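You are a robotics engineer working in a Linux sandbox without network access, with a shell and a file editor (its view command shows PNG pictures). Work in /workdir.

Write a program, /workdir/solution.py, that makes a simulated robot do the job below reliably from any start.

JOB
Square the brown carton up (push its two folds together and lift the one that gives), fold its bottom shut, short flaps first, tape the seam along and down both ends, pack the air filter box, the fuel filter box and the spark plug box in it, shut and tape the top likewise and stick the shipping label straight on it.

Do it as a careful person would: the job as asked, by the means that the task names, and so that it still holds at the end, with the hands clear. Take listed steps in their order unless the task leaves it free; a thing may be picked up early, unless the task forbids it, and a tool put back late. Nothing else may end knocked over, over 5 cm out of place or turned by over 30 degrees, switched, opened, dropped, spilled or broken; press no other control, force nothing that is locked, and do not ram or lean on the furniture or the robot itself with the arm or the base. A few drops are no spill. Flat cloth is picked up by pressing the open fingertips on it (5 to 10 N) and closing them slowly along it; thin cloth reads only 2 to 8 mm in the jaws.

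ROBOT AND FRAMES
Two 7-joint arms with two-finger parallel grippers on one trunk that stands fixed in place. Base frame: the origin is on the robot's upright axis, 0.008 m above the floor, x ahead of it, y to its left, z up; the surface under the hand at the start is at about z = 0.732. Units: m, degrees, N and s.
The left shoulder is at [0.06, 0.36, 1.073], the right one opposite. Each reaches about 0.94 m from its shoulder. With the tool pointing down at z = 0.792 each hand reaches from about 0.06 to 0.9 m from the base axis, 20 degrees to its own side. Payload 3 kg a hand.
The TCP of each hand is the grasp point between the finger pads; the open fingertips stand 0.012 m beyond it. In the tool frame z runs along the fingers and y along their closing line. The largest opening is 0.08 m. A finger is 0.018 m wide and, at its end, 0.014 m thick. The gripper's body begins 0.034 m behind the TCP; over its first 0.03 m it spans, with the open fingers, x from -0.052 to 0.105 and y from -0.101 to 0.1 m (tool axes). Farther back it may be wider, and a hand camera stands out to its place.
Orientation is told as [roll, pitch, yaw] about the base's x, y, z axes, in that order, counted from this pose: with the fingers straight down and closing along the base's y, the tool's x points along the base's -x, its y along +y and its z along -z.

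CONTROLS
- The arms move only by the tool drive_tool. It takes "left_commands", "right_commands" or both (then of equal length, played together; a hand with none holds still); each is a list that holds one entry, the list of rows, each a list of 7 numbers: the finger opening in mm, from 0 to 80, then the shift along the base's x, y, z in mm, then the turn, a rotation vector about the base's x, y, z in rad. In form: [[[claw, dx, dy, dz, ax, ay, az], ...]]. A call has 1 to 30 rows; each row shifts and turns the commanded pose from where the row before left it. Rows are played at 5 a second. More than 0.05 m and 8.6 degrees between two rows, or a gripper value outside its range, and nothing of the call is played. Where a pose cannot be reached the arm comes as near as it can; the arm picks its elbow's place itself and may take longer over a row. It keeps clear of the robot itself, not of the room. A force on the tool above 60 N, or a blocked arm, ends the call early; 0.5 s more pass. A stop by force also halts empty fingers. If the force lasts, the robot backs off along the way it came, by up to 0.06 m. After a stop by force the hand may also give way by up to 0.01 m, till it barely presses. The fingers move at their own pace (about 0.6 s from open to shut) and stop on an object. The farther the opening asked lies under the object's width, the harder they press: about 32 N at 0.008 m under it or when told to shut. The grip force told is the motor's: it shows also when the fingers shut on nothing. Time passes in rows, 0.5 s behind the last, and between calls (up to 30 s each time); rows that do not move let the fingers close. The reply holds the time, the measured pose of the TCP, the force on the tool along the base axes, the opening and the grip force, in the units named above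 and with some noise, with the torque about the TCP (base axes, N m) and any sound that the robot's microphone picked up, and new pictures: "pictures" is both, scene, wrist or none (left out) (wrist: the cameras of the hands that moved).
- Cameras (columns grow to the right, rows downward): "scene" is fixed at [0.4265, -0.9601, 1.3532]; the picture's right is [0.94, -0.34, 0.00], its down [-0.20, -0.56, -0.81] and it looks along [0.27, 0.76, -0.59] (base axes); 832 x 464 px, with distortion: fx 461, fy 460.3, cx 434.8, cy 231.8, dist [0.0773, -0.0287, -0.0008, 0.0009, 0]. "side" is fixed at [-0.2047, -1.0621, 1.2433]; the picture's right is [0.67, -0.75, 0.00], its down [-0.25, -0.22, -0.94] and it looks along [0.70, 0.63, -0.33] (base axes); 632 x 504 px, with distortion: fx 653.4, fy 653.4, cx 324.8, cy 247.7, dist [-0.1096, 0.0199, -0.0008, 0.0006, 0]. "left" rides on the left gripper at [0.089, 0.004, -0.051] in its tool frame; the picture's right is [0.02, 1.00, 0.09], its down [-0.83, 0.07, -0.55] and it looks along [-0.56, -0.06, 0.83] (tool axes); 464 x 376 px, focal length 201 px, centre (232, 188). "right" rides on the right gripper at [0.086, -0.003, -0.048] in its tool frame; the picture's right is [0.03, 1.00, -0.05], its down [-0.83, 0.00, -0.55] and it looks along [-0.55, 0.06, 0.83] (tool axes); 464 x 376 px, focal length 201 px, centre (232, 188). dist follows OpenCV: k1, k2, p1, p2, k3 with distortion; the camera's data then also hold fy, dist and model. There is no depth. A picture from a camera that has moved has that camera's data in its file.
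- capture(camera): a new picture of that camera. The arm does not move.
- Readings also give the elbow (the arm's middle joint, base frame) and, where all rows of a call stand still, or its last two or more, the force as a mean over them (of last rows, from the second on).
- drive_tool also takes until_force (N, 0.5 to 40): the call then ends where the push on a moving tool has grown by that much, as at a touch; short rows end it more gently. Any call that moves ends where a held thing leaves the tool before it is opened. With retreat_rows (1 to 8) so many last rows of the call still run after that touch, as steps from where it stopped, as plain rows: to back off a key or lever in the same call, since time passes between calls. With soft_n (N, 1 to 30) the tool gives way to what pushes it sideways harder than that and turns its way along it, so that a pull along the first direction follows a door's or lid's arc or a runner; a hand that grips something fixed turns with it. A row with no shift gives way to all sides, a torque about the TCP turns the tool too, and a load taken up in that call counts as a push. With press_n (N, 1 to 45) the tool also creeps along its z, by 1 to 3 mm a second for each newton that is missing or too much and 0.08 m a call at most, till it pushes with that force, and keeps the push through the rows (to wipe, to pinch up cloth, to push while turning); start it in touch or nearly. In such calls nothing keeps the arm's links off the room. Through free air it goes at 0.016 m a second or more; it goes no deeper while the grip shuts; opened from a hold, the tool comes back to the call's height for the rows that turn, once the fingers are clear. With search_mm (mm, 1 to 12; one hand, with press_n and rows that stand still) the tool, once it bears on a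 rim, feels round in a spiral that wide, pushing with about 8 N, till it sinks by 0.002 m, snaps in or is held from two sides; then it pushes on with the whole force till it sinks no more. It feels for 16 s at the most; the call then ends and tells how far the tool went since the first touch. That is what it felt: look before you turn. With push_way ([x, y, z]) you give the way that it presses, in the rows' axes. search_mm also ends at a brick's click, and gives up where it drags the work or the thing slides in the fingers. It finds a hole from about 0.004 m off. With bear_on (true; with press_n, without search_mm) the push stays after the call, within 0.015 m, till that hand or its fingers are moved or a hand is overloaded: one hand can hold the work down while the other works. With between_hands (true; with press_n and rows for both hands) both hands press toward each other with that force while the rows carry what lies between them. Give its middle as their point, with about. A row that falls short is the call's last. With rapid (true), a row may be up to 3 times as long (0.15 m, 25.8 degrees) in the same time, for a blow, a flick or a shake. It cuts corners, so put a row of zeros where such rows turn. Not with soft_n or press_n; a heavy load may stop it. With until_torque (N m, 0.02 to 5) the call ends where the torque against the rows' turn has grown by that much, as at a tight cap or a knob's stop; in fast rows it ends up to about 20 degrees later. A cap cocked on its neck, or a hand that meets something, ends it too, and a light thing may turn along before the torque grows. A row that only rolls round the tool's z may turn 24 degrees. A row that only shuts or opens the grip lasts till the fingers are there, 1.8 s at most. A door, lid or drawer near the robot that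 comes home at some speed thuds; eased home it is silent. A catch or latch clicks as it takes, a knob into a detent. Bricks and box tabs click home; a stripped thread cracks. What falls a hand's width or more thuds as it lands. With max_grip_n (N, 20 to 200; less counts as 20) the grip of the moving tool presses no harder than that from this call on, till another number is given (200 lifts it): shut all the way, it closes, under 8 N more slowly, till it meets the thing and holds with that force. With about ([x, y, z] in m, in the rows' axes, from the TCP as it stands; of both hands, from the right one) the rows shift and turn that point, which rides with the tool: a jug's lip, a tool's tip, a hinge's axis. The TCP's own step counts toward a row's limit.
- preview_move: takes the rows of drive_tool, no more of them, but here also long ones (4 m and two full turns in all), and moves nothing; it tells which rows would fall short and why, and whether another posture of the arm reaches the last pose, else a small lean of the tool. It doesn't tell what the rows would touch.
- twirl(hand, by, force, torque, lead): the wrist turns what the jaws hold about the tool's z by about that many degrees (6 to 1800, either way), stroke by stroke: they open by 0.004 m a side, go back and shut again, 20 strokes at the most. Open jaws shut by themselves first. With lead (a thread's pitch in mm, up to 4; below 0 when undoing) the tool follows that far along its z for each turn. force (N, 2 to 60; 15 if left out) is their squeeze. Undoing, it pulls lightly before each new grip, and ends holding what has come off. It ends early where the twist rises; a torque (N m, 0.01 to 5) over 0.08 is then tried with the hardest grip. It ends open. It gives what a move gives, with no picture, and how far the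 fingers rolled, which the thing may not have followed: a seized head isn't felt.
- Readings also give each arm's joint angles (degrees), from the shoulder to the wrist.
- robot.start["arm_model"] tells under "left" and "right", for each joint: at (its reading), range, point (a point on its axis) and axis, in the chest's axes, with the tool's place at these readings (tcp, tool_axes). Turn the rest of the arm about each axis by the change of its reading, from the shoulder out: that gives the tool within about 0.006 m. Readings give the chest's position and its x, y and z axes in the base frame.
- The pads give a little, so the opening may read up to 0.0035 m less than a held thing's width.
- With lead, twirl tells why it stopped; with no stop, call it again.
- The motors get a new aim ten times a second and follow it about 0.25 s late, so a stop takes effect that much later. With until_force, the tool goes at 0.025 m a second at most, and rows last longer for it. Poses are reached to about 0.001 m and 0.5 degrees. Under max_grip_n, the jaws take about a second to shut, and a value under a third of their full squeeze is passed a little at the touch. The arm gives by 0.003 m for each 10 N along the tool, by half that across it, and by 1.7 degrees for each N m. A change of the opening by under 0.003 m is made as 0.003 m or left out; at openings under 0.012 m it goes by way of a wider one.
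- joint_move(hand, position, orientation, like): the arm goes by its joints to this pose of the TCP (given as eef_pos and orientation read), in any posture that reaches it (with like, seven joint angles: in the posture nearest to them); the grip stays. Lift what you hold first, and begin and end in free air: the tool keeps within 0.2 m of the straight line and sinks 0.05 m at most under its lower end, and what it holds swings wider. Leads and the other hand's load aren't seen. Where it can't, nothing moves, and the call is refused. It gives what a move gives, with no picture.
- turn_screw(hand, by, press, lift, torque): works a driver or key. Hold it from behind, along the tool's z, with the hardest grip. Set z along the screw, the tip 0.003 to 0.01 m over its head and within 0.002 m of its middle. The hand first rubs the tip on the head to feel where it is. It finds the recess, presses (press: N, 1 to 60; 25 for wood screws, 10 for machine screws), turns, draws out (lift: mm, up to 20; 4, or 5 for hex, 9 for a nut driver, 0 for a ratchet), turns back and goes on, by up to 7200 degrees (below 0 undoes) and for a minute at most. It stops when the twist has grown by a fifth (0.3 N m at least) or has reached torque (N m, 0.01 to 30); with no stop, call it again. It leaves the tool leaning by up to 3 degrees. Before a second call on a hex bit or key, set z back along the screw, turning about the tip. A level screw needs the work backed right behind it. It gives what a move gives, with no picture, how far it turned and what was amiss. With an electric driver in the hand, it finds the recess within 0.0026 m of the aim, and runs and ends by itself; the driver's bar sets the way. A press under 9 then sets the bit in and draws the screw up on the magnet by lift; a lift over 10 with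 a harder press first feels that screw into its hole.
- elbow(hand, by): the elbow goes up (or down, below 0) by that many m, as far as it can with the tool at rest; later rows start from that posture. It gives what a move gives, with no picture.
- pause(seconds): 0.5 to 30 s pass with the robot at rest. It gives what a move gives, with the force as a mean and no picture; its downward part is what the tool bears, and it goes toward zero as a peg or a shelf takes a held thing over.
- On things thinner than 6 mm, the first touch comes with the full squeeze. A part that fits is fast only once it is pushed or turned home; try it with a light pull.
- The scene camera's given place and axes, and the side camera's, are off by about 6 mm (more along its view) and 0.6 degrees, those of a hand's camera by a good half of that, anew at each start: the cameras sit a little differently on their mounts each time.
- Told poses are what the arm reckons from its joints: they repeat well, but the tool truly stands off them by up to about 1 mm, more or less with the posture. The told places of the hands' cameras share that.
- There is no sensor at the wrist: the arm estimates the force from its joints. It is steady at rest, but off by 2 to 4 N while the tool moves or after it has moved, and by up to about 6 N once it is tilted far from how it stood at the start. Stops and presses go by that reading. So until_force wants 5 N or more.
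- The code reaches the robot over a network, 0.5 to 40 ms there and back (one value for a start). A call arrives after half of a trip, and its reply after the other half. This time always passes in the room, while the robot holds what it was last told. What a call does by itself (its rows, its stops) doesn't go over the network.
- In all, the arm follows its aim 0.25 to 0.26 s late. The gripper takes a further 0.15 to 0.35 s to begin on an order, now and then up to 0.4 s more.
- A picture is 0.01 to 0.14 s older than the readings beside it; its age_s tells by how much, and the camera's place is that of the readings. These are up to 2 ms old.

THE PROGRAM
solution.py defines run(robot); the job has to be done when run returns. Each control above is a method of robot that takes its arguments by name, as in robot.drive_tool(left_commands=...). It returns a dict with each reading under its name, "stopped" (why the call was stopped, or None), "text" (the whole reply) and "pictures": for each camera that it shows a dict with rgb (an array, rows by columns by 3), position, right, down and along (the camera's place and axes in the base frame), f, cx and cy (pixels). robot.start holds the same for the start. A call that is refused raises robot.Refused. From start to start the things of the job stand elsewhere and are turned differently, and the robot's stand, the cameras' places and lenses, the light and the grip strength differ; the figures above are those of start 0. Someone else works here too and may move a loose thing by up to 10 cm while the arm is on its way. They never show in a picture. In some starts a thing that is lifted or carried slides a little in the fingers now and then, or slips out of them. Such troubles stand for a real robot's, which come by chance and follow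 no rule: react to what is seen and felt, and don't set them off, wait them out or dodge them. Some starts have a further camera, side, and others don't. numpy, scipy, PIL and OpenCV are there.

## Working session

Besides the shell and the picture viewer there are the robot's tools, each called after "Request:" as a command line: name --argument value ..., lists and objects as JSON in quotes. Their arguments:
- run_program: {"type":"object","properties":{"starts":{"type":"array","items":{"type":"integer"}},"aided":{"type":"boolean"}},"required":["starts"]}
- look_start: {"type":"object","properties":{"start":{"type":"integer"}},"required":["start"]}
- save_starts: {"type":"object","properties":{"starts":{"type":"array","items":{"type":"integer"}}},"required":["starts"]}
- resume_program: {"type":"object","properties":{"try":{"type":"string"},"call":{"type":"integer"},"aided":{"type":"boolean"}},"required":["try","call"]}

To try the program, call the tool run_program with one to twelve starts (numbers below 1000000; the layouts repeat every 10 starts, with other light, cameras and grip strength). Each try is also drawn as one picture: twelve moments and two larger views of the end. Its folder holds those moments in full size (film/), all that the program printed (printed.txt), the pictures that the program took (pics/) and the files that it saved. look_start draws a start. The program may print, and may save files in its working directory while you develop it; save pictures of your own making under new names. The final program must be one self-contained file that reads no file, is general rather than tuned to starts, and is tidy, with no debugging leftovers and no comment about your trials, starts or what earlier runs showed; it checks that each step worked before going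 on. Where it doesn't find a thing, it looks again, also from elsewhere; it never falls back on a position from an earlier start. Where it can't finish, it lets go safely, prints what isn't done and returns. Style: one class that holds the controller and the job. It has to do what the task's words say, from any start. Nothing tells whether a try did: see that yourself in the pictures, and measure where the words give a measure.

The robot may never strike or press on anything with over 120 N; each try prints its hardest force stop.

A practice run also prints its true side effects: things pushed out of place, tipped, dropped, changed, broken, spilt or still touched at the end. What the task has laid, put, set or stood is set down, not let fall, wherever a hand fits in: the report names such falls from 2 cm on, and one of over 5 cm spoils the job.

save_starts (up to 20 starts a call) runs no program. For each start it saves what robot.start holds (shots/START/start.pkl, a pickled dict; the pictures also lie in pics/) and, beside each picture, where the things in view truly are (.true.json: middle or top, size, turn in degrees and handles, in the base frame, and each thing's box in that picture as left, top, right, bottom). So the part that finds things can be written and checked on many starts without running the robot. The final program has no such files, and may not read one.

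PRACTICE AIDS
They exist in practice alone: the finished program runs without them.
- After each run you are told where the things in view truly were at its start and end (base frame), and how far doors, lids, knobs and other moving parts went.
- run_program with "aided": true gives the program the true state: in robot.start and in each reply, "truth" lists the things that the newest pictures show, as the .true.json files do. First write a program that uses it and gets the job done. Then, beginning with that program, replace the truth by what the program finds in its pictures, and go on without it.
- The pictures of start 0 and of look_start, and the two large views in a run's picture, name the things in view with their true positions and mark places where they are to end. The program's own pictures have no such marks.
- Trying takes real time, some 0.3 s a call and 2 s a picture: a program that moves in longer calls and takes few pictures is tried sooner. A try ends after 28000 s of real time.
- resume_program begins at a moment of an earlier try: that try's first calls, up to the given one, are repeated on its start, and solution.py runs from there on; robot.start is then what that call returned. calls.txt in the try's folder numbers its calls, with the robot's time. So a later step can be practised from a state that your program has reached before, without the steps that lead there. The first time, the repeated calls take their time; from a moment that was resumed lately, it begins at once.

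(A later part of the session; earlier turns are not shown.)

```bash
cd /workdir && ls && cat dev/lib.py && ls dev runs | head -100
```

```text
__pycache__
dev
lg.sh
mk.sh
mont.py
pics
runs
shots
solution.py
start0
summ.py
import numpy as np, cv2, pickle, time, os, json
from scipy.spatial.transform import Rotation as Rot
np.set_printoptions(precision=4, suppress=True, linewidth=160)
R0 = np.diag([-1., 1., -1.])
X, Y, Z = np.eye(3)
def unit(v):
    v = np.asarray(v, float); return v / np.linalg.norm(v)
def rot(axis, deg):
    return Rot.from_rotvec(unit(axis) * np.radians(deg)).as_matrix()
def rpy2R(o):
    return Rot.from_euler('xyz', o, degrees=True).as_matrix() @ R0
def R2rpy(R):
    return Rot.from_matrix(R @ R0.T).as_euler('xyz', degrees=True)
def frame(z, x):
    z = unit(z); x = np.asarray(x, float); x = unit(x - z * (x @ z))
    return np.column_stack([x, np.cross(z, x), z])
def rv(R):
    return Rot.from_matrix(R).as_rotvec()
HANDS = ('left', 'right')
class Bot:
    def __init__(s, robot):
        s.r = robot; s.last = robot.start; s.n = 0
        s.cmd = {h: s.pose(h) for h in HANDS}
        s.grip = {h: (s.last[h + '_finger_gap'] * 1000 if s.last[h + '_grasp_force'] < 5 else 0) for h in HANDS}
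        s.grip = {h: float(np.clip(g, 0, 80)) for h, g in s.grip.items()}
        s.S = {}; s.truth = {}; s.take(s.last)
    def take(s, o):
        s.last = o
        ex = [l for l in o['text'].split('\n') if not l.startswith(('t:', 'left_', 'right_', 'chest', 'stops so far', 'stopped in', 'right joints allow', 'left joints allow'))]
        if ex: print('   TEXT', ex)
        t = o.get('truth')
        if t:
            if isinstance(t, dict): t = t.get('things', t)
            for a in t: s.truth[a['name']] = a
        return o
    def pose(s, h):
        return np.array(s.last[h + '_eef_pos']), rpy2R(s.last[h + '_orientation'])
    def F(s, h): return np.array(s.last[h + '_ft_force'])
    def show(s, tag=''):
        o = s.last
        print(f"[{s.n}] {tag} t={o['t']} stop={o['stopped']}")
        for h in HANDS:
            print('    ', h, o[h + '_eef_pos'], o[h + '_orientation'], 'F', o[h + '_ft_force'], 'T', o[h + '_ft_torque'], 'gap', o[h + '_finger_gap'], o[h + '_grasp_force'], 'q', o[h + '_joint angles'])
    def go(s, left=None, right=None, step=0.04, ang=8.0, hold=0, **kw):
        """left/right: list of (p, R, grip) waypoints (None keeps)"""
        W = {}
        for h, w in (('left', left), ('right', right)):
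            if w is None: continue
            if isinstance(w, tuple): w = [w]
            W[h] = list(w)
        n = max(len(w) for w in W.values())
        rows = {h: [] for h in W}
        cur = {h: (s.cmd[h][0], s.cmd[h][1], s.grip[h]) for h in W}
        for i in range(n):
            seg = {}; k = 1
            for h in W:
                w = W[h][min(i, len(W[h]) - 1)]
                w = tuple(w) + (None,) * (3 - len(w))
                p = cur[h][0] if w[0] is None else np.asarray(w[0], float)
                R = cur[h][1] if w[1] is None else w[1]
                g = cur[h][2] if w[2] is None else w[2]
                d = p - cur[h][0]; a = rv(R @ cur[h][1].T)
                k = max(k, int(np.ceil(np.linalg.norm(d) / step - 1e-6)), int(np.ceil(np.degrees(np.linalg.norm(a)) / ang - 1e-6)))
                seg[h] = (d, a, g); cur[h] = (p, R, g)
            for h in W:
                d, a, g = seg[h]
                rows[h] += [[float(g)] + list(map(float, d * 1000 / k)) + list(map(float, a / k))] * k
        for h in W: rows[h] += [[float(cur[h][2])] + [0.] * 6] * hold
        N = len(next(iter(rows.values())))
        pics = kw.pop('pictures', None)
        for i in range(0, N, 30):
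            args = {h + '_commands': [rows[h][i:i + 30]] for h in W}
            if pics and i + 30 >= N: args['pictures'] = pics
            o = s.take(s.r.drive_tool(**args, **kw)); s.n += 1
            if o['stopped']:
                print('   STOP', o['stopped'][:90])
                for h in W: s.grip[h] = cur[h][2]
                for h in HANDS: s.cmd[h] = s.pose(h)
                return o
        for h in W:
            s.cmd[h] = cur[h][:2]; s.grip[h] = cur[h][2]
            p, R = s.pose(h); e = np.linalg.norm(p - cur[h][0]); ea = np.degrees(np.linalg.norm(rv(R @ cur[h][1].T)))
            if h + ' hand out of reach' in o['text'] or e > 0.003 + 0.0009 * np.linalg.norm(s.F(h)) or ea > 1.5 + 0.08*np.linalg.norm(s.F(h)) + 2.5 * np.linalg.norm(o[h + '_ft_torque']):
                print('   OFF', h, round(e, 4), round(ea, 1), o[h + '_joint angles']); s.cmd[h] = (p, R)
                if e > 0.02 or ea > 8: raise RuntimeError('out of reach')
        return o
    def jm(s, h, p, R, like=None):
        kw = {} if like is None else {'like': list(map(float, like))}
        o = s.take(s.r.joint_move(hand=h, position=list(map(float, p)), orientation=list(map(float, R2rpy(R))), **kw)); s.n += 1
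        s.cmd[h] = s.pose(h)
        return o
    def wait(s, t):
        s.take(s.r.pause(seconds=t)); s.n += 1
    def snap(s, cam, name=None):
        o = s.r.capture(camera=cam); s.n += 1
        t = o.get('truth')
        if t:
            for a in t: s.truth[a['name']] = a
        p = o['pictures'][cam]
        if name: pickle.dump(p, open(name + '.pkl', 'wb'))
        return p
_LOG = open('log.txt', 'w') if os.path.exists('.link') else None
import builtins
def print(*a, **k):
    if _LOG: builtins.print(*a, file=_LOG, flush=True, **k)
    else: builtins.print(*a, **k)
def look_pose(b, h, eye, target, up):
    p0 = b.r.start['pictures'][h]
    P, R = np.array(b.r.start[h + '_eef_pos']), rpy2R(b.r.start[h + '_orientation'])
    Rc = R.T @ np.column_stack([p0['right'], p0['down'], p0['along']]); pc = R.T @ (p0['position'] - P)
    al = unit(np.array(target) - eye); dn = unit(np.array(up) - al * (al @ np.array(up)))
    C = np.column_stack([np.cross(dn, al), dn, al])
    Rt = C @ Rc.T
    u, _, vt = np.linalg.svd(Rt); Rt = u @ vt
    return np.array(eye) - Rt @ pc, Rt
def carton_state(b, tag='', cam='scene', name=None):
    for k in [k for k in b.truth if k.startswith('brown')]: b.truth['old ' + k] = b.truth.pop(k)
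    for c in cam.split(','): b.snap(c, name and name + c)
    t = b.truth; c = t.get('brown carton')
    print('  CARTON', tag, c and (c['centre'], c['yaw'], c['tilt']), {''.join(w[0] for w in k.split()[2:]): v['now'] for k, v in sorted(t.items()) if k.startswith('brown') and 'now' in v})
    for k in [k for k in b.truth if k.startswith('old ')]: b.truth.setdefault(k[4:], b.truth.pop(k))
def brief(b, tag=''):
    o = b.last
    print(f"[{b.n}] {tag}", *[f"{h[0].upper()} {o[h + '_eef_pos']} F{o[h + '_ft_force']}" for h in HANDS])

def mark(b, name, **kw):
    b.S.update(kw)
    pickle.dump(dict(cmd=b.cmd, grip=b.grip, truth=b.truth, n=b.n, S=b.S), open(f'state_{b.n}.pkl', 'wb'))
    print('MARK', name, b.n)
def restore(b, run, n):
    b.__dict__.update(pickle.load(open(f'/workdir/runs/{run}/state_{n}.pkl', 'rb')))
def rodr(a, t):
    K = np.array([[0, -a[2], a[1]], [a[2], 0, -a[0]], [-a[1], a[0], 0]])
    return np.eye(3) + np.sin(t) * K + (1 - np.cos(t)) * K @ K
class Arm:
    def __init__(s, start, h):
        m = start['arm_model'][h]; c = np.array(start['chest position'])
        s.at = np.radians(m['at']); s.lo, s.hi = np.radians(m['range']).T
        s.pt = np.array(m['point']) + c; s.ax = np.array([unit(a) for a in m['axis']])
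        s.tcp = np.array(m['tcp']) + c; s.Rt = np.array(m['tool_axes']).T
    def fk(s, q):
        R = np.eye(3); t = np.zeros(3); P = []; A = []
        for i in range(7):
            P.append(R @ s.pt[i] + t); A.append(R @ s.ax[i])
            Ri = rodr(s.ax[i], q[i] - s.at[i]); t = t + R @ (s.pt[i] - Ri @ s.pt[i]); R = R @ Ri
        return R @ s.tcp + t, R @ s.Rt, np.array(P), np.array(A)
    def ik(s, p, R, q, n=60, pull=0.3):
        q = np.array(q, float); mid = (s.lo + s.hi) / 2; half = (s.hi - s.lo) / 2
        for i in range(n):
            pp, RR, P, A = s.fk(q)
            e = np.r_[p - pp, 0.25 * rv(R @ RR.T)]
            J = np.vstack([np.cross(A, pp - P).T, 0.25 * A.T])
            Ji = J.T @ np.linalg.inv(J @ J.T + 1e-4 * np.eye(6))
            g = -((q - mid) / half) ** 5 * (pull if i < n - 8 else 0)
            d = Ji @ e + g - Ji @ (J @ g)
            q = np.clip(q + d * min(1, 0.3 / (np.abs(d).max() + 1e-9)), s.lo, s.hi)
        pp, RR, P, A = s.fk(q)
        return q, np.linalg.norm(np.r_[p - pp, 0.25 * rv(R @ RR.T)]), np.degrees(np.minimum(q - s.lo, s.hi - q).min())
def carton_frame(b, tag='', cam='scene', name=None):
    """truth fit: centre, axes (to right wall, to top, to back wall), shear"""
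    for k in [k for k in b.truth if k.startswith('brown')]: b.truth.pop(k)
    for c in cam.split(','): b.snap(c, name and name + c)
    t = {k[13:]: v for k, v in b.truth.items() if k.startswith('brown')}
    th = [t[k]['now'] if k != 'back wall' else 180 - t[k]['now'] for k in ('left wall', 'right wall', 'back wall') if k in t]
    th = th[0] if th else 90.
    s, h = 0.075 * np.cos(np.radians(th)), 0.075 * np.sin(np.radians(th)); e = 0.0017
    mid = dict(front=np.array([-s, 0, -h - e]), back=np.array([s, 0, h + e]), right=np.array([0.11 + e, 0, 0]), left=np.array([-0.11 - e, 0, 0]))
    A, B = [], []
    for k, v in t.items():
        w = k.split()
        if k == '': A.append(mid['front']); B.append(v['centre'])
        elif w[-1] == 'wall':
            A += [mid[w[0]], mid[w[0]] - 0.05 * Y]; B += [v['centre'], np.array(v['centre']) + 0.05 * np.array(v['axis'])]
        elif w[-1] == 'flap':
            A.append(mid[w[0]] + Y * (1 if w[1] == 'top' else -1) * (0.0505 if w[0] in ('front', 'back') else 0.047)); B.append(v['pivot'])
    A, B = np.array(A), np.array(B)
    R = Rot.align_vectors(B - B.mean(0), A - A.mean(0))[0].as_matrix(); C = B.mean(0) - R @ A.mean(0)
    print('  CARTON', tag, C.round(4), 'u', R[:, 0].round(3), 'top', R[:, 1].round(3), 'th', round(th, 1), {''.join(w[0] for w in k.split()[:2]): v['now'] for k, v in sorted(t.items()) if 'flap' in k and abs(v['now']) > 0.4})
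    return C, R, th

def best_q(b, h, poses, seeds=12):
    A = Arm(b.r.start, h) if 'arm_model' in b.r.start else b.S['arm'][h]
    rng = np.random.default_rng(0); best = None
    for k in range(seeds):
        q = np.radians([0, 30, 0, 100, 0, 50, -45]) + (k > 0) * rng.normal(size=7) * [0.5, 0.3, 0.6, 0.3, 1.2, 0.5, 1.5]
        q = np.clip(q, A.lo, A.hi); cost = 0; Q = []
        for p, R in poses:
            q, e, m = A.ik(np.asarray(p, float), R, q, 50 if not Q else 25); Q.append(q)
            cost += 100 * e + max(0, 25 - m) / 25 + 0.3 * q[2] ** 2 + 0.05 * q[4] ** 2
        if best is None or cost < best[0]: best = (cost, Q)
    return [np.degrees(q) for q in best[1]], best[0] / len(poses)
def jmq(b, h, p, R, *more):
    Q, c = best_q(b, h, [(p, R)] + [m[:2] for m in more])
    b.jm(h, p, R, like=Q[0]); b.cmd[h] = (np.asarray(p, float), R)
    print('  jm', h, Q[0].round(), round(c, 2), b.last[h + '_joint angles'], (b.pose(h)[0] - p).round(4))
dev:
e1.py
e10.py
e11.py
e12.py
e13.py
e14.py
e15.py
e16.py
e17.py
e18.py
e19.py
e2.py
e20.py
e21.py
e22.py
e23.py
e24.py
e3.py
e4.py
e5.py
e6.py
e7.py
e8.py
e9.py
flap.py
gun.py
kin.py
lib.py
map.py
reach.py
t1.py
turn.py
vis.py

runs:
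002_start4
003_start0
003_start1
003_start2
003_start3
003_start4
003_start5
003_start6
003_start7
003_start8
003_start9
004_start1
005_start1
006_start4
007_start16
008_start16
009_start16
010_start7
011_start16
012_start16
013_start16
014_start16
015_start16
016_start16
017_start16
018_start16
019_start16
020_start16
021_start16
022_start16
023_start16
024_start16
025_start16
026_start16
027_start16
028_start16
029_start16
030_start16
031_start16
032_start16
033_start16
034_start16
035_start16
036_start16
037_start16
038_start16
039_start16
040_start16
```

```bash
cd /workdir && for f in e8 e9 e13 e17 e18 flap gun turn; do echo "#### $f"; cat dev/$f.py; done
```

```text
#### e8
def square(b, shift=0.07, over=176):
    c = b.truth['brown carton']; zt = c['foot_top_z'][0]; yaw = c['yaw']
    O = np.array(c['centre']); O[2] = 0; u = rot(Z, yaw) @ X; w = np.cross(Z, u)
    def edge(side, be, uu, h):
        be = np.radians(be); R = frame(-np.cos(be) * Z - side * np.sin(be) * u, side * u)
        return O + u * uu + Z * (h + z0[side]) - R @ [-0.0087, 0, 0.0117], R, 50
    z0 = {-1: zt, 1: zt}
    b.go(left=edge(-1, 0, -0.125, 0.08), right=edge(1, 0, 0.275, 0.08))
    b.go(left=edge(-1, 0, -0.125, 0.008), right=edge(1, 0, 0.275, 0.008))
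    for h, sd in (('left', -1), ('right', 1)):
        b.go(**{h: (b.cmd[h][0] - 0.02 * Z, None)}, until_force=6, step=0.003); b.go(**{h: (b.cmd[h][0] - 0.001 * Z, None)}, hold=1)
        z0[sd] = b.pose(h)[0][2] - 0.0117
    bl, hl, br, hr = 9, 0.0035, 15, 0.007
    b.go(left=edge(-1, bl, -0.116, hl + 0.001), right=edge(1, br, 0.266, hr), hold=1)
    b.go(left=edge(-1, bl, -0.107, hl), right=edge(1, br, 0.257, hr), step=0.004, hold=1)
    b.go(left=edge(-1, bl, -0.102, hl), right=edge(1, br, 0.252, hr + 0.006), step=0.004, hold=1)
    def sh(th): return shift * (1 - np.cos(np.radians(min(th, 90))))
    def R_(th, sq, dn, be):
        t = np.radians(th); return edge(1, be, sh(th) + 0.11 + 0.15 * np.cos(t) - sq, 0.0032 + 0.15 * np.sin(t) - dn)
    T = (6, 9, 12, 16, 20)
    b.go(left=[edge(-1, bl, -0.104 + sh(t), hl) for t in T], right=[R_(t, 0.007, 0.002, 15) for t in T], step=0.01)
    T = (25, 30, 35, 40, 45, 50)
    b.go(left=[edge(-1, 15, -0.107 + sh(t), hl) for t in T], right=[R_(t, 0.004, 0.002 + (t - 20) / 30 * 0.004, 15 - (t - 20) / 2) for t in T], step=0.02)
    T = range(55, 91, 5)
    b.go(left=[edge(-1, 15, -0.107 + sh(t) - max(0, t - 66) * 0.0011, hl) for t in T], right=[R_(t, 0.002, 0.007, 0) for t in T], step=0.02, hold=2)
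    brief(b, '90'); carton_state(b, '90')
    b.go(left=[edge(-1, 15, -0.145 + shift, 0.02), edge(-1, 0, -0.19 + shift, 0.2), edge(-1, 0, -0.35, 0.25)])
    brief(b, '90'); carton_state(b, '90')
    mark(b, 'sq90', O=O, u=u, z0=z0)
    for T in (range(95, 136, 5),):
        b.go(right=[R_(t, 0, 0.006 * np.sin(np.radians(t)) , 0) for t in T], step=0.02, hold=2)
        brief(b, T[-1]); carton_state(b, T[-1], name='a')
    b.wait(30); b.wait(30)
    b.go(right=[R_(t, 0, 0.004, 0) for t in list(range(130, 94, -5)) + [92]], step=0.02, hold=1)
    b.go(right=(b.cmd['right'][0] + 0.06 * Z, None), step=0.01)
    brief(b, 'rel'); carton_state(b, 'rel', name='c')
    mark(b, 'squared')
def run8(robot):
    b = Bot(robot)
    square(b)
    b.wait(20); carton_state(b, 'rel')
#### e9
def clamp(C, u, side, a, gap, de=10, op=50):
    inw = -side * u; de = np.radians(de); d = rot(u, a) @ -Z
    R = frame(inw * np.cos(de) + d * np.sin(de), -d)
    return C + side * u * (0.1135 + gap) - R @ [0.0087, 0, 0.0117], R, op
def turn90(b, C, u, a0, C1, zt, g=-0.008):
    both = lambda L, **k: b.go(left=[clamp(c, u, -1, a, g) for c, a, g in L], right=[clamp(c, u, 1, a, g) for c, a, g in L], **k)
    for h, sd in (('left', -1), ('right', 1)):
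        jmq(b, h, *clamp(C + 0.2 * Z, u, sd, a0, 0.06)[:2], clamp(C, u, sd, a0, 0), clamp(C1, u, sd, a0 - 45, 0), clamp(C1, u, sd, a0 - 90, 0))
    both([(C + 0.03 * Z, a0, 0.04), (C, a0, 0.015)]); b.show('pre')
    both([(C, a0, g)], step=0.006, hold=2); brief(b, 'sq'); carton_frame(b, 'sq', name='g')
    top = C * [1, 1, 0] + Z * (zt + 0.17); top1 = C1 * [1, 1, 0] + Z * (zt + 0.17)
    both([(top, a0, g)] + [(top + (top1 - top) * k / 20, a0 - 4.5 * k, g) for k in range(1, 21)], step=0.012, hold=2)
    b.show('turned'); carton_frame(b, 'turned', name='t')
    both([(C1 + 0.001 * Z, a0 - 90, g)], step=0.008, hold=2); brief(b, 'down')
    both([(C1, a0 - 90, 0.015)], step=0.006); both([(C1 + 0.1 * Z, a0 - 90, 0.06), (C1 + 0.2 * Z, a0 - 90, 0.08)])
    return carton_frame(b, 'stood', name='s')
def run(robot):
    b = Bot(robot); restore(b, '016_start16', 22); zt = 0.746
    C, R, th = carton_frame(b, 'lying')
    b.go(right=(b.cmd['right'][0] + 0.1 * Z + 0.1 * R[:, 0], None))
    turn90(b, C, R[:, 0], 20, np.array([0.64, -0.14, zt + 0.1255]), zt)
    mark(b, 'stood', zt=zt)
#### e13
def short_pose(H, u, side, du, dz, lean=20):
    out = side * u; t = np.radians(lean); z = -np.cos(t) * Z - np.sin(t) * out
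    R = frame(z, -np.cross(Z, u)); yin = -np.cos(t) * out + np.sin(t) * Z
    return H + out * (0.11 + du) + dz * Z - 0.0117 * z - 0.04 * yin, R, 80
def on_flap(phi, r=0.028, lean=20):
    t = np.radians(phi); l = np.radians(lean); k = 0.0125 * (phi < 90 - lean); r += k
    return -r * np.sin(t) + 0.0035 * np.cos(t) + k * np.cos(l), r * np.cos(t) + 0.0035 * np.sin(t) - k * np.sin(l)
def run(robot):
    b = Bot(robot); restore(b, '021_start16', 35); zt = 0.746
    C, R, th = carton_frame(b); u = R[:, 0]; H = C + 0.047 * Z
    both = lambda L, **k: b.go(left=[short_pose(H, u, -1, *a) for a in L], right=[short_pose(H, u, 1, *a) for a in L], **k)
    for h, sd in (('left', -1), ('right', 1)): jmq(b, h, *short_pose(H, u, sd, 0.07, 0.12)[:2])
    both([(0.06, 0.04)], hold=2); brief(b)
    both([on_flap(p) for p in range(0, 91, 10)], step=0.008, hold=2); brief(b); carton_frame(b, name='a')
    for phi in range(100, 180, 10):
        both([on_flap(phi)], step=0.003, hold=2); brief(b, phi); carton_frame(b, name='b')
        if max(np.linalg.norm(b.F(h)) for h in HANDS) > 17: break
    both([on_flap(phi - 10)], step=0.006); carton_frame(b, 'again'); b.wait(30)
    both([on_flap(p) for p in range(phi - 10, 70, -10)] + [(-0.02, 0.06), (0.06, 0.13)], step=0.01); carton_frame(b, 'free', name='c')
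    mark(b, 'short')
#### e17
def run(robot):
    b = Bot(robot); restore(b, '028_start16', 131); H, t = b.S['H'], b.S['t']
    GP = lambda s, dz, psi: gun_pose(b, H + t * s + dz * Z, t, psi)
    b.go(left=(H + 0.12 * t + 0.1 * Z, None, 80), step=0.02)
    jmq(b, 'left', *look(b, 'left', np.array([0.78, 0.24, 1.0]), H + 0.11 * t - 0.07 * Z, Z))
    for s, psi in ((0, 85), (0.03, 70), (0.06, 55), (0.09, 42), (0.11, 40)):
        b.go(right=GP(s, 0.006, psi), step=0.005, ang=2, hold=2); rep(b, f's {s}')
    pics(b, 'a', 'scene,left'); mark(b, 'end')
    for k in (22, 45, 68, 90):
        b.go(right=GP(0.111 + 0.011 * np.sin(np.radians(k)), -0.003 + 0.009 * np.cos(np.radians(k)), 40), step=0.003, hold=2); rep(b, f'k {k}')
    pics(b, 'b', 'scene,left')
    for dz in (-0.015, -0.03, -0.045, -0.06):
        b.go(right=GP(0.124, dz, 40), step=0.004, hold=2); rep(b, f'dz {dz}')
    pics(b, 'c', 'scene,left'); mark(b, 'down')
    for psi in (46, 52, 58, 64):
        b.go(right=GP(0.124, -0.06, psi), step=0.004, ang=2, hold=2); rep(b, f'psi {psi}')
    pics(b, 'd', 'scene,left'); mark(b, 'tilted')
#### e18
def flap_pose(H, out, du, dz, lean=20, xdir=-X):
    t = np.radians(lean); z = -np.cos(t) * Z - np.sin(t) * out; x = np.cross(Z, out); x = x * np.sign(x @ xdir)
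    R = frame(z, x); yin = -np.cos(t) * out + np.sin(t) * Z
    return H + out * du + dz * Z - 0.0117 * z - 0.04 * yin, R, 80
def on_flap(phi, r=0.028, lean=20):
    t = np.radians(phi); l = np.radians(lean); k = 0.0125 * (phi < 90 - lean); r += k
    return -r * np.sin(t) + 0.0017 * np.cos(t) + k * np.cos(l), r * np.cos(t) + 0.0017 * np.sin(t) - k * np.sin(l)
def run(robot):
    b = Bot(robot); restore(b, '023_start16', 62); zt = 0.746
    C, R, th = carton_frame(b); u = R[:, 0]; w = np.cross(Z, u)
    b.go(left=(b.cmd['left'][0] + 0.05 * Z - 0.12 * u, None))
    P = C - 0.0767 * w + 0.108 * Z; Rg = frame(-Z, u)
    jmq(b, 'right', P + 0.08 * Z, Rg); b.go(right=(P, Rg, 40), step=0.02); b.go(right=(P, Rg, 0), hold=2, max_grip_n=20)
    C1 = np.array([0.66, -0.08, C[2]]); A = 66
    b.go(right=[(C + (C1 - C) * k + rot(Z, A * k) @ (P - C) + 0.001 * Z, rot(Z, A * k) @ Rg, 0) for k in np.linspace(0, 1, 23)], hold=2)
    brief(b); carton_frame(b, 'yawed', name='y')
    b.go(right=(None, None, 40), hold=2, max_grip_n=200); b.go(right=(b.cmd['right'][0] + 0.08 * Z, None))
    C, R, th = carton_frame(b, 'free'); u = R[:, 0]; w = np.cross(Z, u); H = C + 0.0505 * Z
    both = lambda L, **k: b.go(left=[flap_pose(H + 0.0767 * w, w, *a) for a in L], right=[flap_pose(H - 0.0767 * w, -w, *a) for a in L], **k)
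    for h, sd in (('left', 1), ('right', -1)): jmq(b, h, *flap_pose(H + 0.0767 * w * sd, w * sd, 0.07, 0.12)[:2])
    both([(0.05, 0.045)], hold=2); brief(b)
    both([on_flap(p, 0.032) for p in range(0, 101, 10)], step=0.008, hold=2); brief(b); carton_frame(b, name='a')
    b.wait(20)
    both([on_flap(p, 0.032) for p in range(90, 30, -10)] + [(0.06, 0.13)], step=0.01)
    C, R, th = carton_frame(b, 'free', name='c'); u = R[:, 0]; H = C + 0.0522 * Z; t = -u; w = np.cross(Z, u)
    mark(b, 'long')
    pick_gun(b)
    GP = lambda s, dz, psi: gun_pose(b, H + t * s + dz * Z, t, psi)
    jmq(b, 'left', H + 0.08 * t + 0.1 * Z, frame(-Z, t)); b.go(left=(H + 0.08 * t - 0.001 * Z, None, 80), step=0.008, hold=1)
    jmq(b, 'right', *GP(-0.16, 0.06, 96)[:2], GP(-0.125, -0.045, 96), GP(0, 0.012, 70), GP(0.125, -0.04, 40))
    b.go(right=GP(-0.15, -0.05, 96), hold=2); b.show(); pics(b, 'a', 'scene')
    mark(b, 'ready', H=H, t=t)
    b.go(right=GP(-0.119, -0.05, 96), step=0.004, hold=2); rep(b, 'wall')
    b.go(right=GP(-0.119, -0.004, 96), step=0.005, hold=2); rep(b, 'up')
    b.go(right=[GP(-0.122, 0.005, 96), GP(-0.119, 0.012, 96), GP(-0.110, 0.013, 96), GP(-0.105, 0.009, 96), GP(-0.02, 0.009, 96)], step=0.005, hold=2); rep(b, 'top')
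    b.go(left=[(H + 0.08 * t + 0.05 * Z, None, 80), (H + 0.08 * t + 0.06 * Z + 0.2 * w, None, 80)], step=0.015)
    b.go(right=[GP(-0.02 + 0.07 * k, 0.009 - 0.003 * k, 96 - 54 * k) for k in np.linspace(0, 1, 25)], hold=2); rep(b, 'top'); b.show()
    Rh = frame(-Z * np.cos(0.45) - w * np.sin(0.45), -w); Ph = H - 0.04 * t + 0.05 * w
    jmq(b, 'left', Ph + 0.12 * w + 0.07 * Z, Rh); b.go(left=(Ph + 0.04 * Z, Rh, 80)); b.go(left=(Ph + 0.005 * Z, Rh, 80), step=0.005, hold=2); b.show()
    pics(b, 'b', 'scene,left'); mark(b, 'held')
    b.go(right=GP(0.112, 0.006, 42), step=0.005, hold=2); rep(b, 'end')
    b.go(right=[GP(0.122, 0.008, 42), GP(0.131, 0.004, 42), GP(0.131, -0.006, 42)], step=0.003, hold=2); rep(b, 'corner')
    for dz in (-0.012, -0.03, -0.045):
        b.go(right=GP(0.122, dz, 42), step=0.004, hold=2); rep(b, f'dz {dz}')
    pics(b, 'c', 'scene'); mark(b, 'down'); b.show()
    for psi in (48, 54, 60, 66):
        b.go(right=GP(0.124, -0.045, psi), step=0.004, ang=2, hold=2); rep(b, f'psi {psi}')
        if np.linalg.norm(b.last['right_ft_torque']) > 1.6: break
    pics(b, 'd', 'scene'); mark(b, 'tilted')
#### flap
def flap_pose(H, out, du, dz, lean=20, xdir=-X):
    t = np.radians(lean); z = -np.cos(t) * Z - np.sin(t) * out; x = np.cross(Z, out); x = x * np.sign(x @ xdir)
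    R = frame(z, x); yin = -np.cos(t) * out + np.sin(t) * Z
    return H + out * du + dz * Z - 0.0117 * z - 0.04 * yin, R, 80
def on_flap(phi, r=0.028, lean=20):
    t = np.radians(phi); l = np.radians(lean); k = 0.0125 * (phi < 90 - lean); r += k
    return -r * np.sin(t) + 0.0017 * np.cos(t) + k * np.cos(l), r * np.cos(t) + 0.0017 * np.sin(t) - k * np.sin(l)
def off_flap(phi, r=0.05, lean=20):
    t = np.radians(phi); return r * np.sin(t) - 0.0017 * np.cos(t), r * np.cos(t) + 0.0017 * np.sin(t)
#### gun
ROLLER = np.array([0.235, -0.030, 0.0])
def pick_gun(b, gam=8):
    g = dict(handles=[[0.669, -0.677, 0.775]], yaw=24); Hd = np.array(g['handles'][0]); G = rot(Z, g['yaw']); a = G[:, 0]
    t = np.radians(gam); R = frame(-np.cos(t) * Z + np.sin(t) * a, -a); P = Hd + 0.03 * a
    jmq(b, 'right', P + 0.2 * Z, R); b.go(right=(P + 0.06 * Z, R, 60)); b.go(right=(P, R, 60), step=0.01)
    b.go(right=(P, R, 0), hold=2); b.go(right=(P + 0.1 * Z, R, 0), step=0.02)
    b.S.update(gp=G.T @ (P - Hd), gR=G.T @ R, home=(Hd, G))
def gun_pose(b, roller, t, psi):
    c, s = np.cos(np.radians(psi)), np.sin(np.radians(psi)); a = -(c * t + s * Z); n = -s * t + c * Z
    G = np.column_stack([a, n, np.cross(a, n)])
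    return roller + G @ (b.S['gp'] - ROLLER), G @ b.S['gR'], 0
def pics(b, n, cams='scene,right,left'):
    brief(b, n); carton_frame(b, n, cam=cams, name=n)
def roller(b):
    p, R = b.pose('right'); G = R @ b.S['gR'].T; r = p - G @ (b.S['gp'] - ROLLER) - b.S['H']; t = b.S['t']
    return np.array([r @ t, r @ np.cross(Z, t), r[2]]), np.degrees(np.arctan2(-G[2, 0], -G[:, 0] @ t))
def rep(b, n):
    r, psi = roller(b); o = b.last
    print(f'[{b.n}]', n, 'roller', (r * 1000).round(1), 'psi', round(psi, 1), 'F', o['right_ft_force'], 'T', o['right_ft_torque'], 'gap', o['right_finger_gap'], o['right_grasp_force'], 'L', o['left_ft_force'], o['left_eef_pos'][2])
def look(b, h, eye, target, up=-Z):
    Rc = np.column_stack([[0, 1, 0], [-0.83, 0, -0.555], [-0.555, 0, 0.83]]); pc = np.array([0.088, 0, -0.05])
    al = unit(np.array(target) - eye); dn = unit(np.array(up) - al * (al @ np.array(up)))
    Rt = np.column_stack([np.cross(dn, al), dn, al]) @ Rc.T
    u, _, vt = np.linalg.svd(Rt); Rt = u @ vt
    return np.array(eye) - Rt @ pc, Rt
#### turn
def clamp(G, ax, side, a, gap, half, de=10, op=50):
    inw = -side * ax; de = np.radians(de); d = rot(ax, a) @ -Z
    R = frame(inw * np.cos(de) + d * np.sin(de), -d)
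    return G + side * ax * (half + gap) - R @ [0.0087, 0, 0.0117], R, op
def turn90(b, G, ax, a0, G1, zt, half, top, sgn=-1, g=-0.008, first=True):
    both = lambda L, **k: b.go(left=[clamp(c, ax, -1, a, g, half) for c, a, g in L], right=[clamp(c, ax, 1, a, g, half) for c, a, g in L], **k)
    if first:
        for h, sd in (('left', -1), ('right', 1)):
            jmq(b, h, *clamp(G + 0.15 * Z, ax, sd, a0, 0.07, half)[:2], clamp(G, ax, sd, a0, 0, half), clamp(G1, ax, sd, a0 + sgn * 45, 0, half), clamp(G1, ax, sd, a0 + sgn * 90, 0, half))
    both([(G + 0.01 * Z, a0, 0.03), (G, a0, 0.015)]); b.show('pre')
    both([(G, a0, g)], step=0.006, hold=2); brief(b, 'sq')
    t0 = G * [1, 1, 0] + Z * (zt + top); t1 = G1 * [1, 1, 0] + Z * (zt + top)
    both([(t0, a0, g)] + [(t0 + (t1 - t0) * k / 20, a0 + sgn * 4.5 * k, g) for k in range(1, 21)], step=0.012, hold=2)
    both([(G1 + 0.001 * Z, a0 + sgn * 90, g)], step=0.008, hold=2); b.show('down')
    both([(G1, a0 + sgn * 90, 0.015)], step=0.006); both([(G1 + 0.02 * Z, a0 + sgn * 90, 0.03)])
    return carton_frame(b, 'stood', name='s')
```

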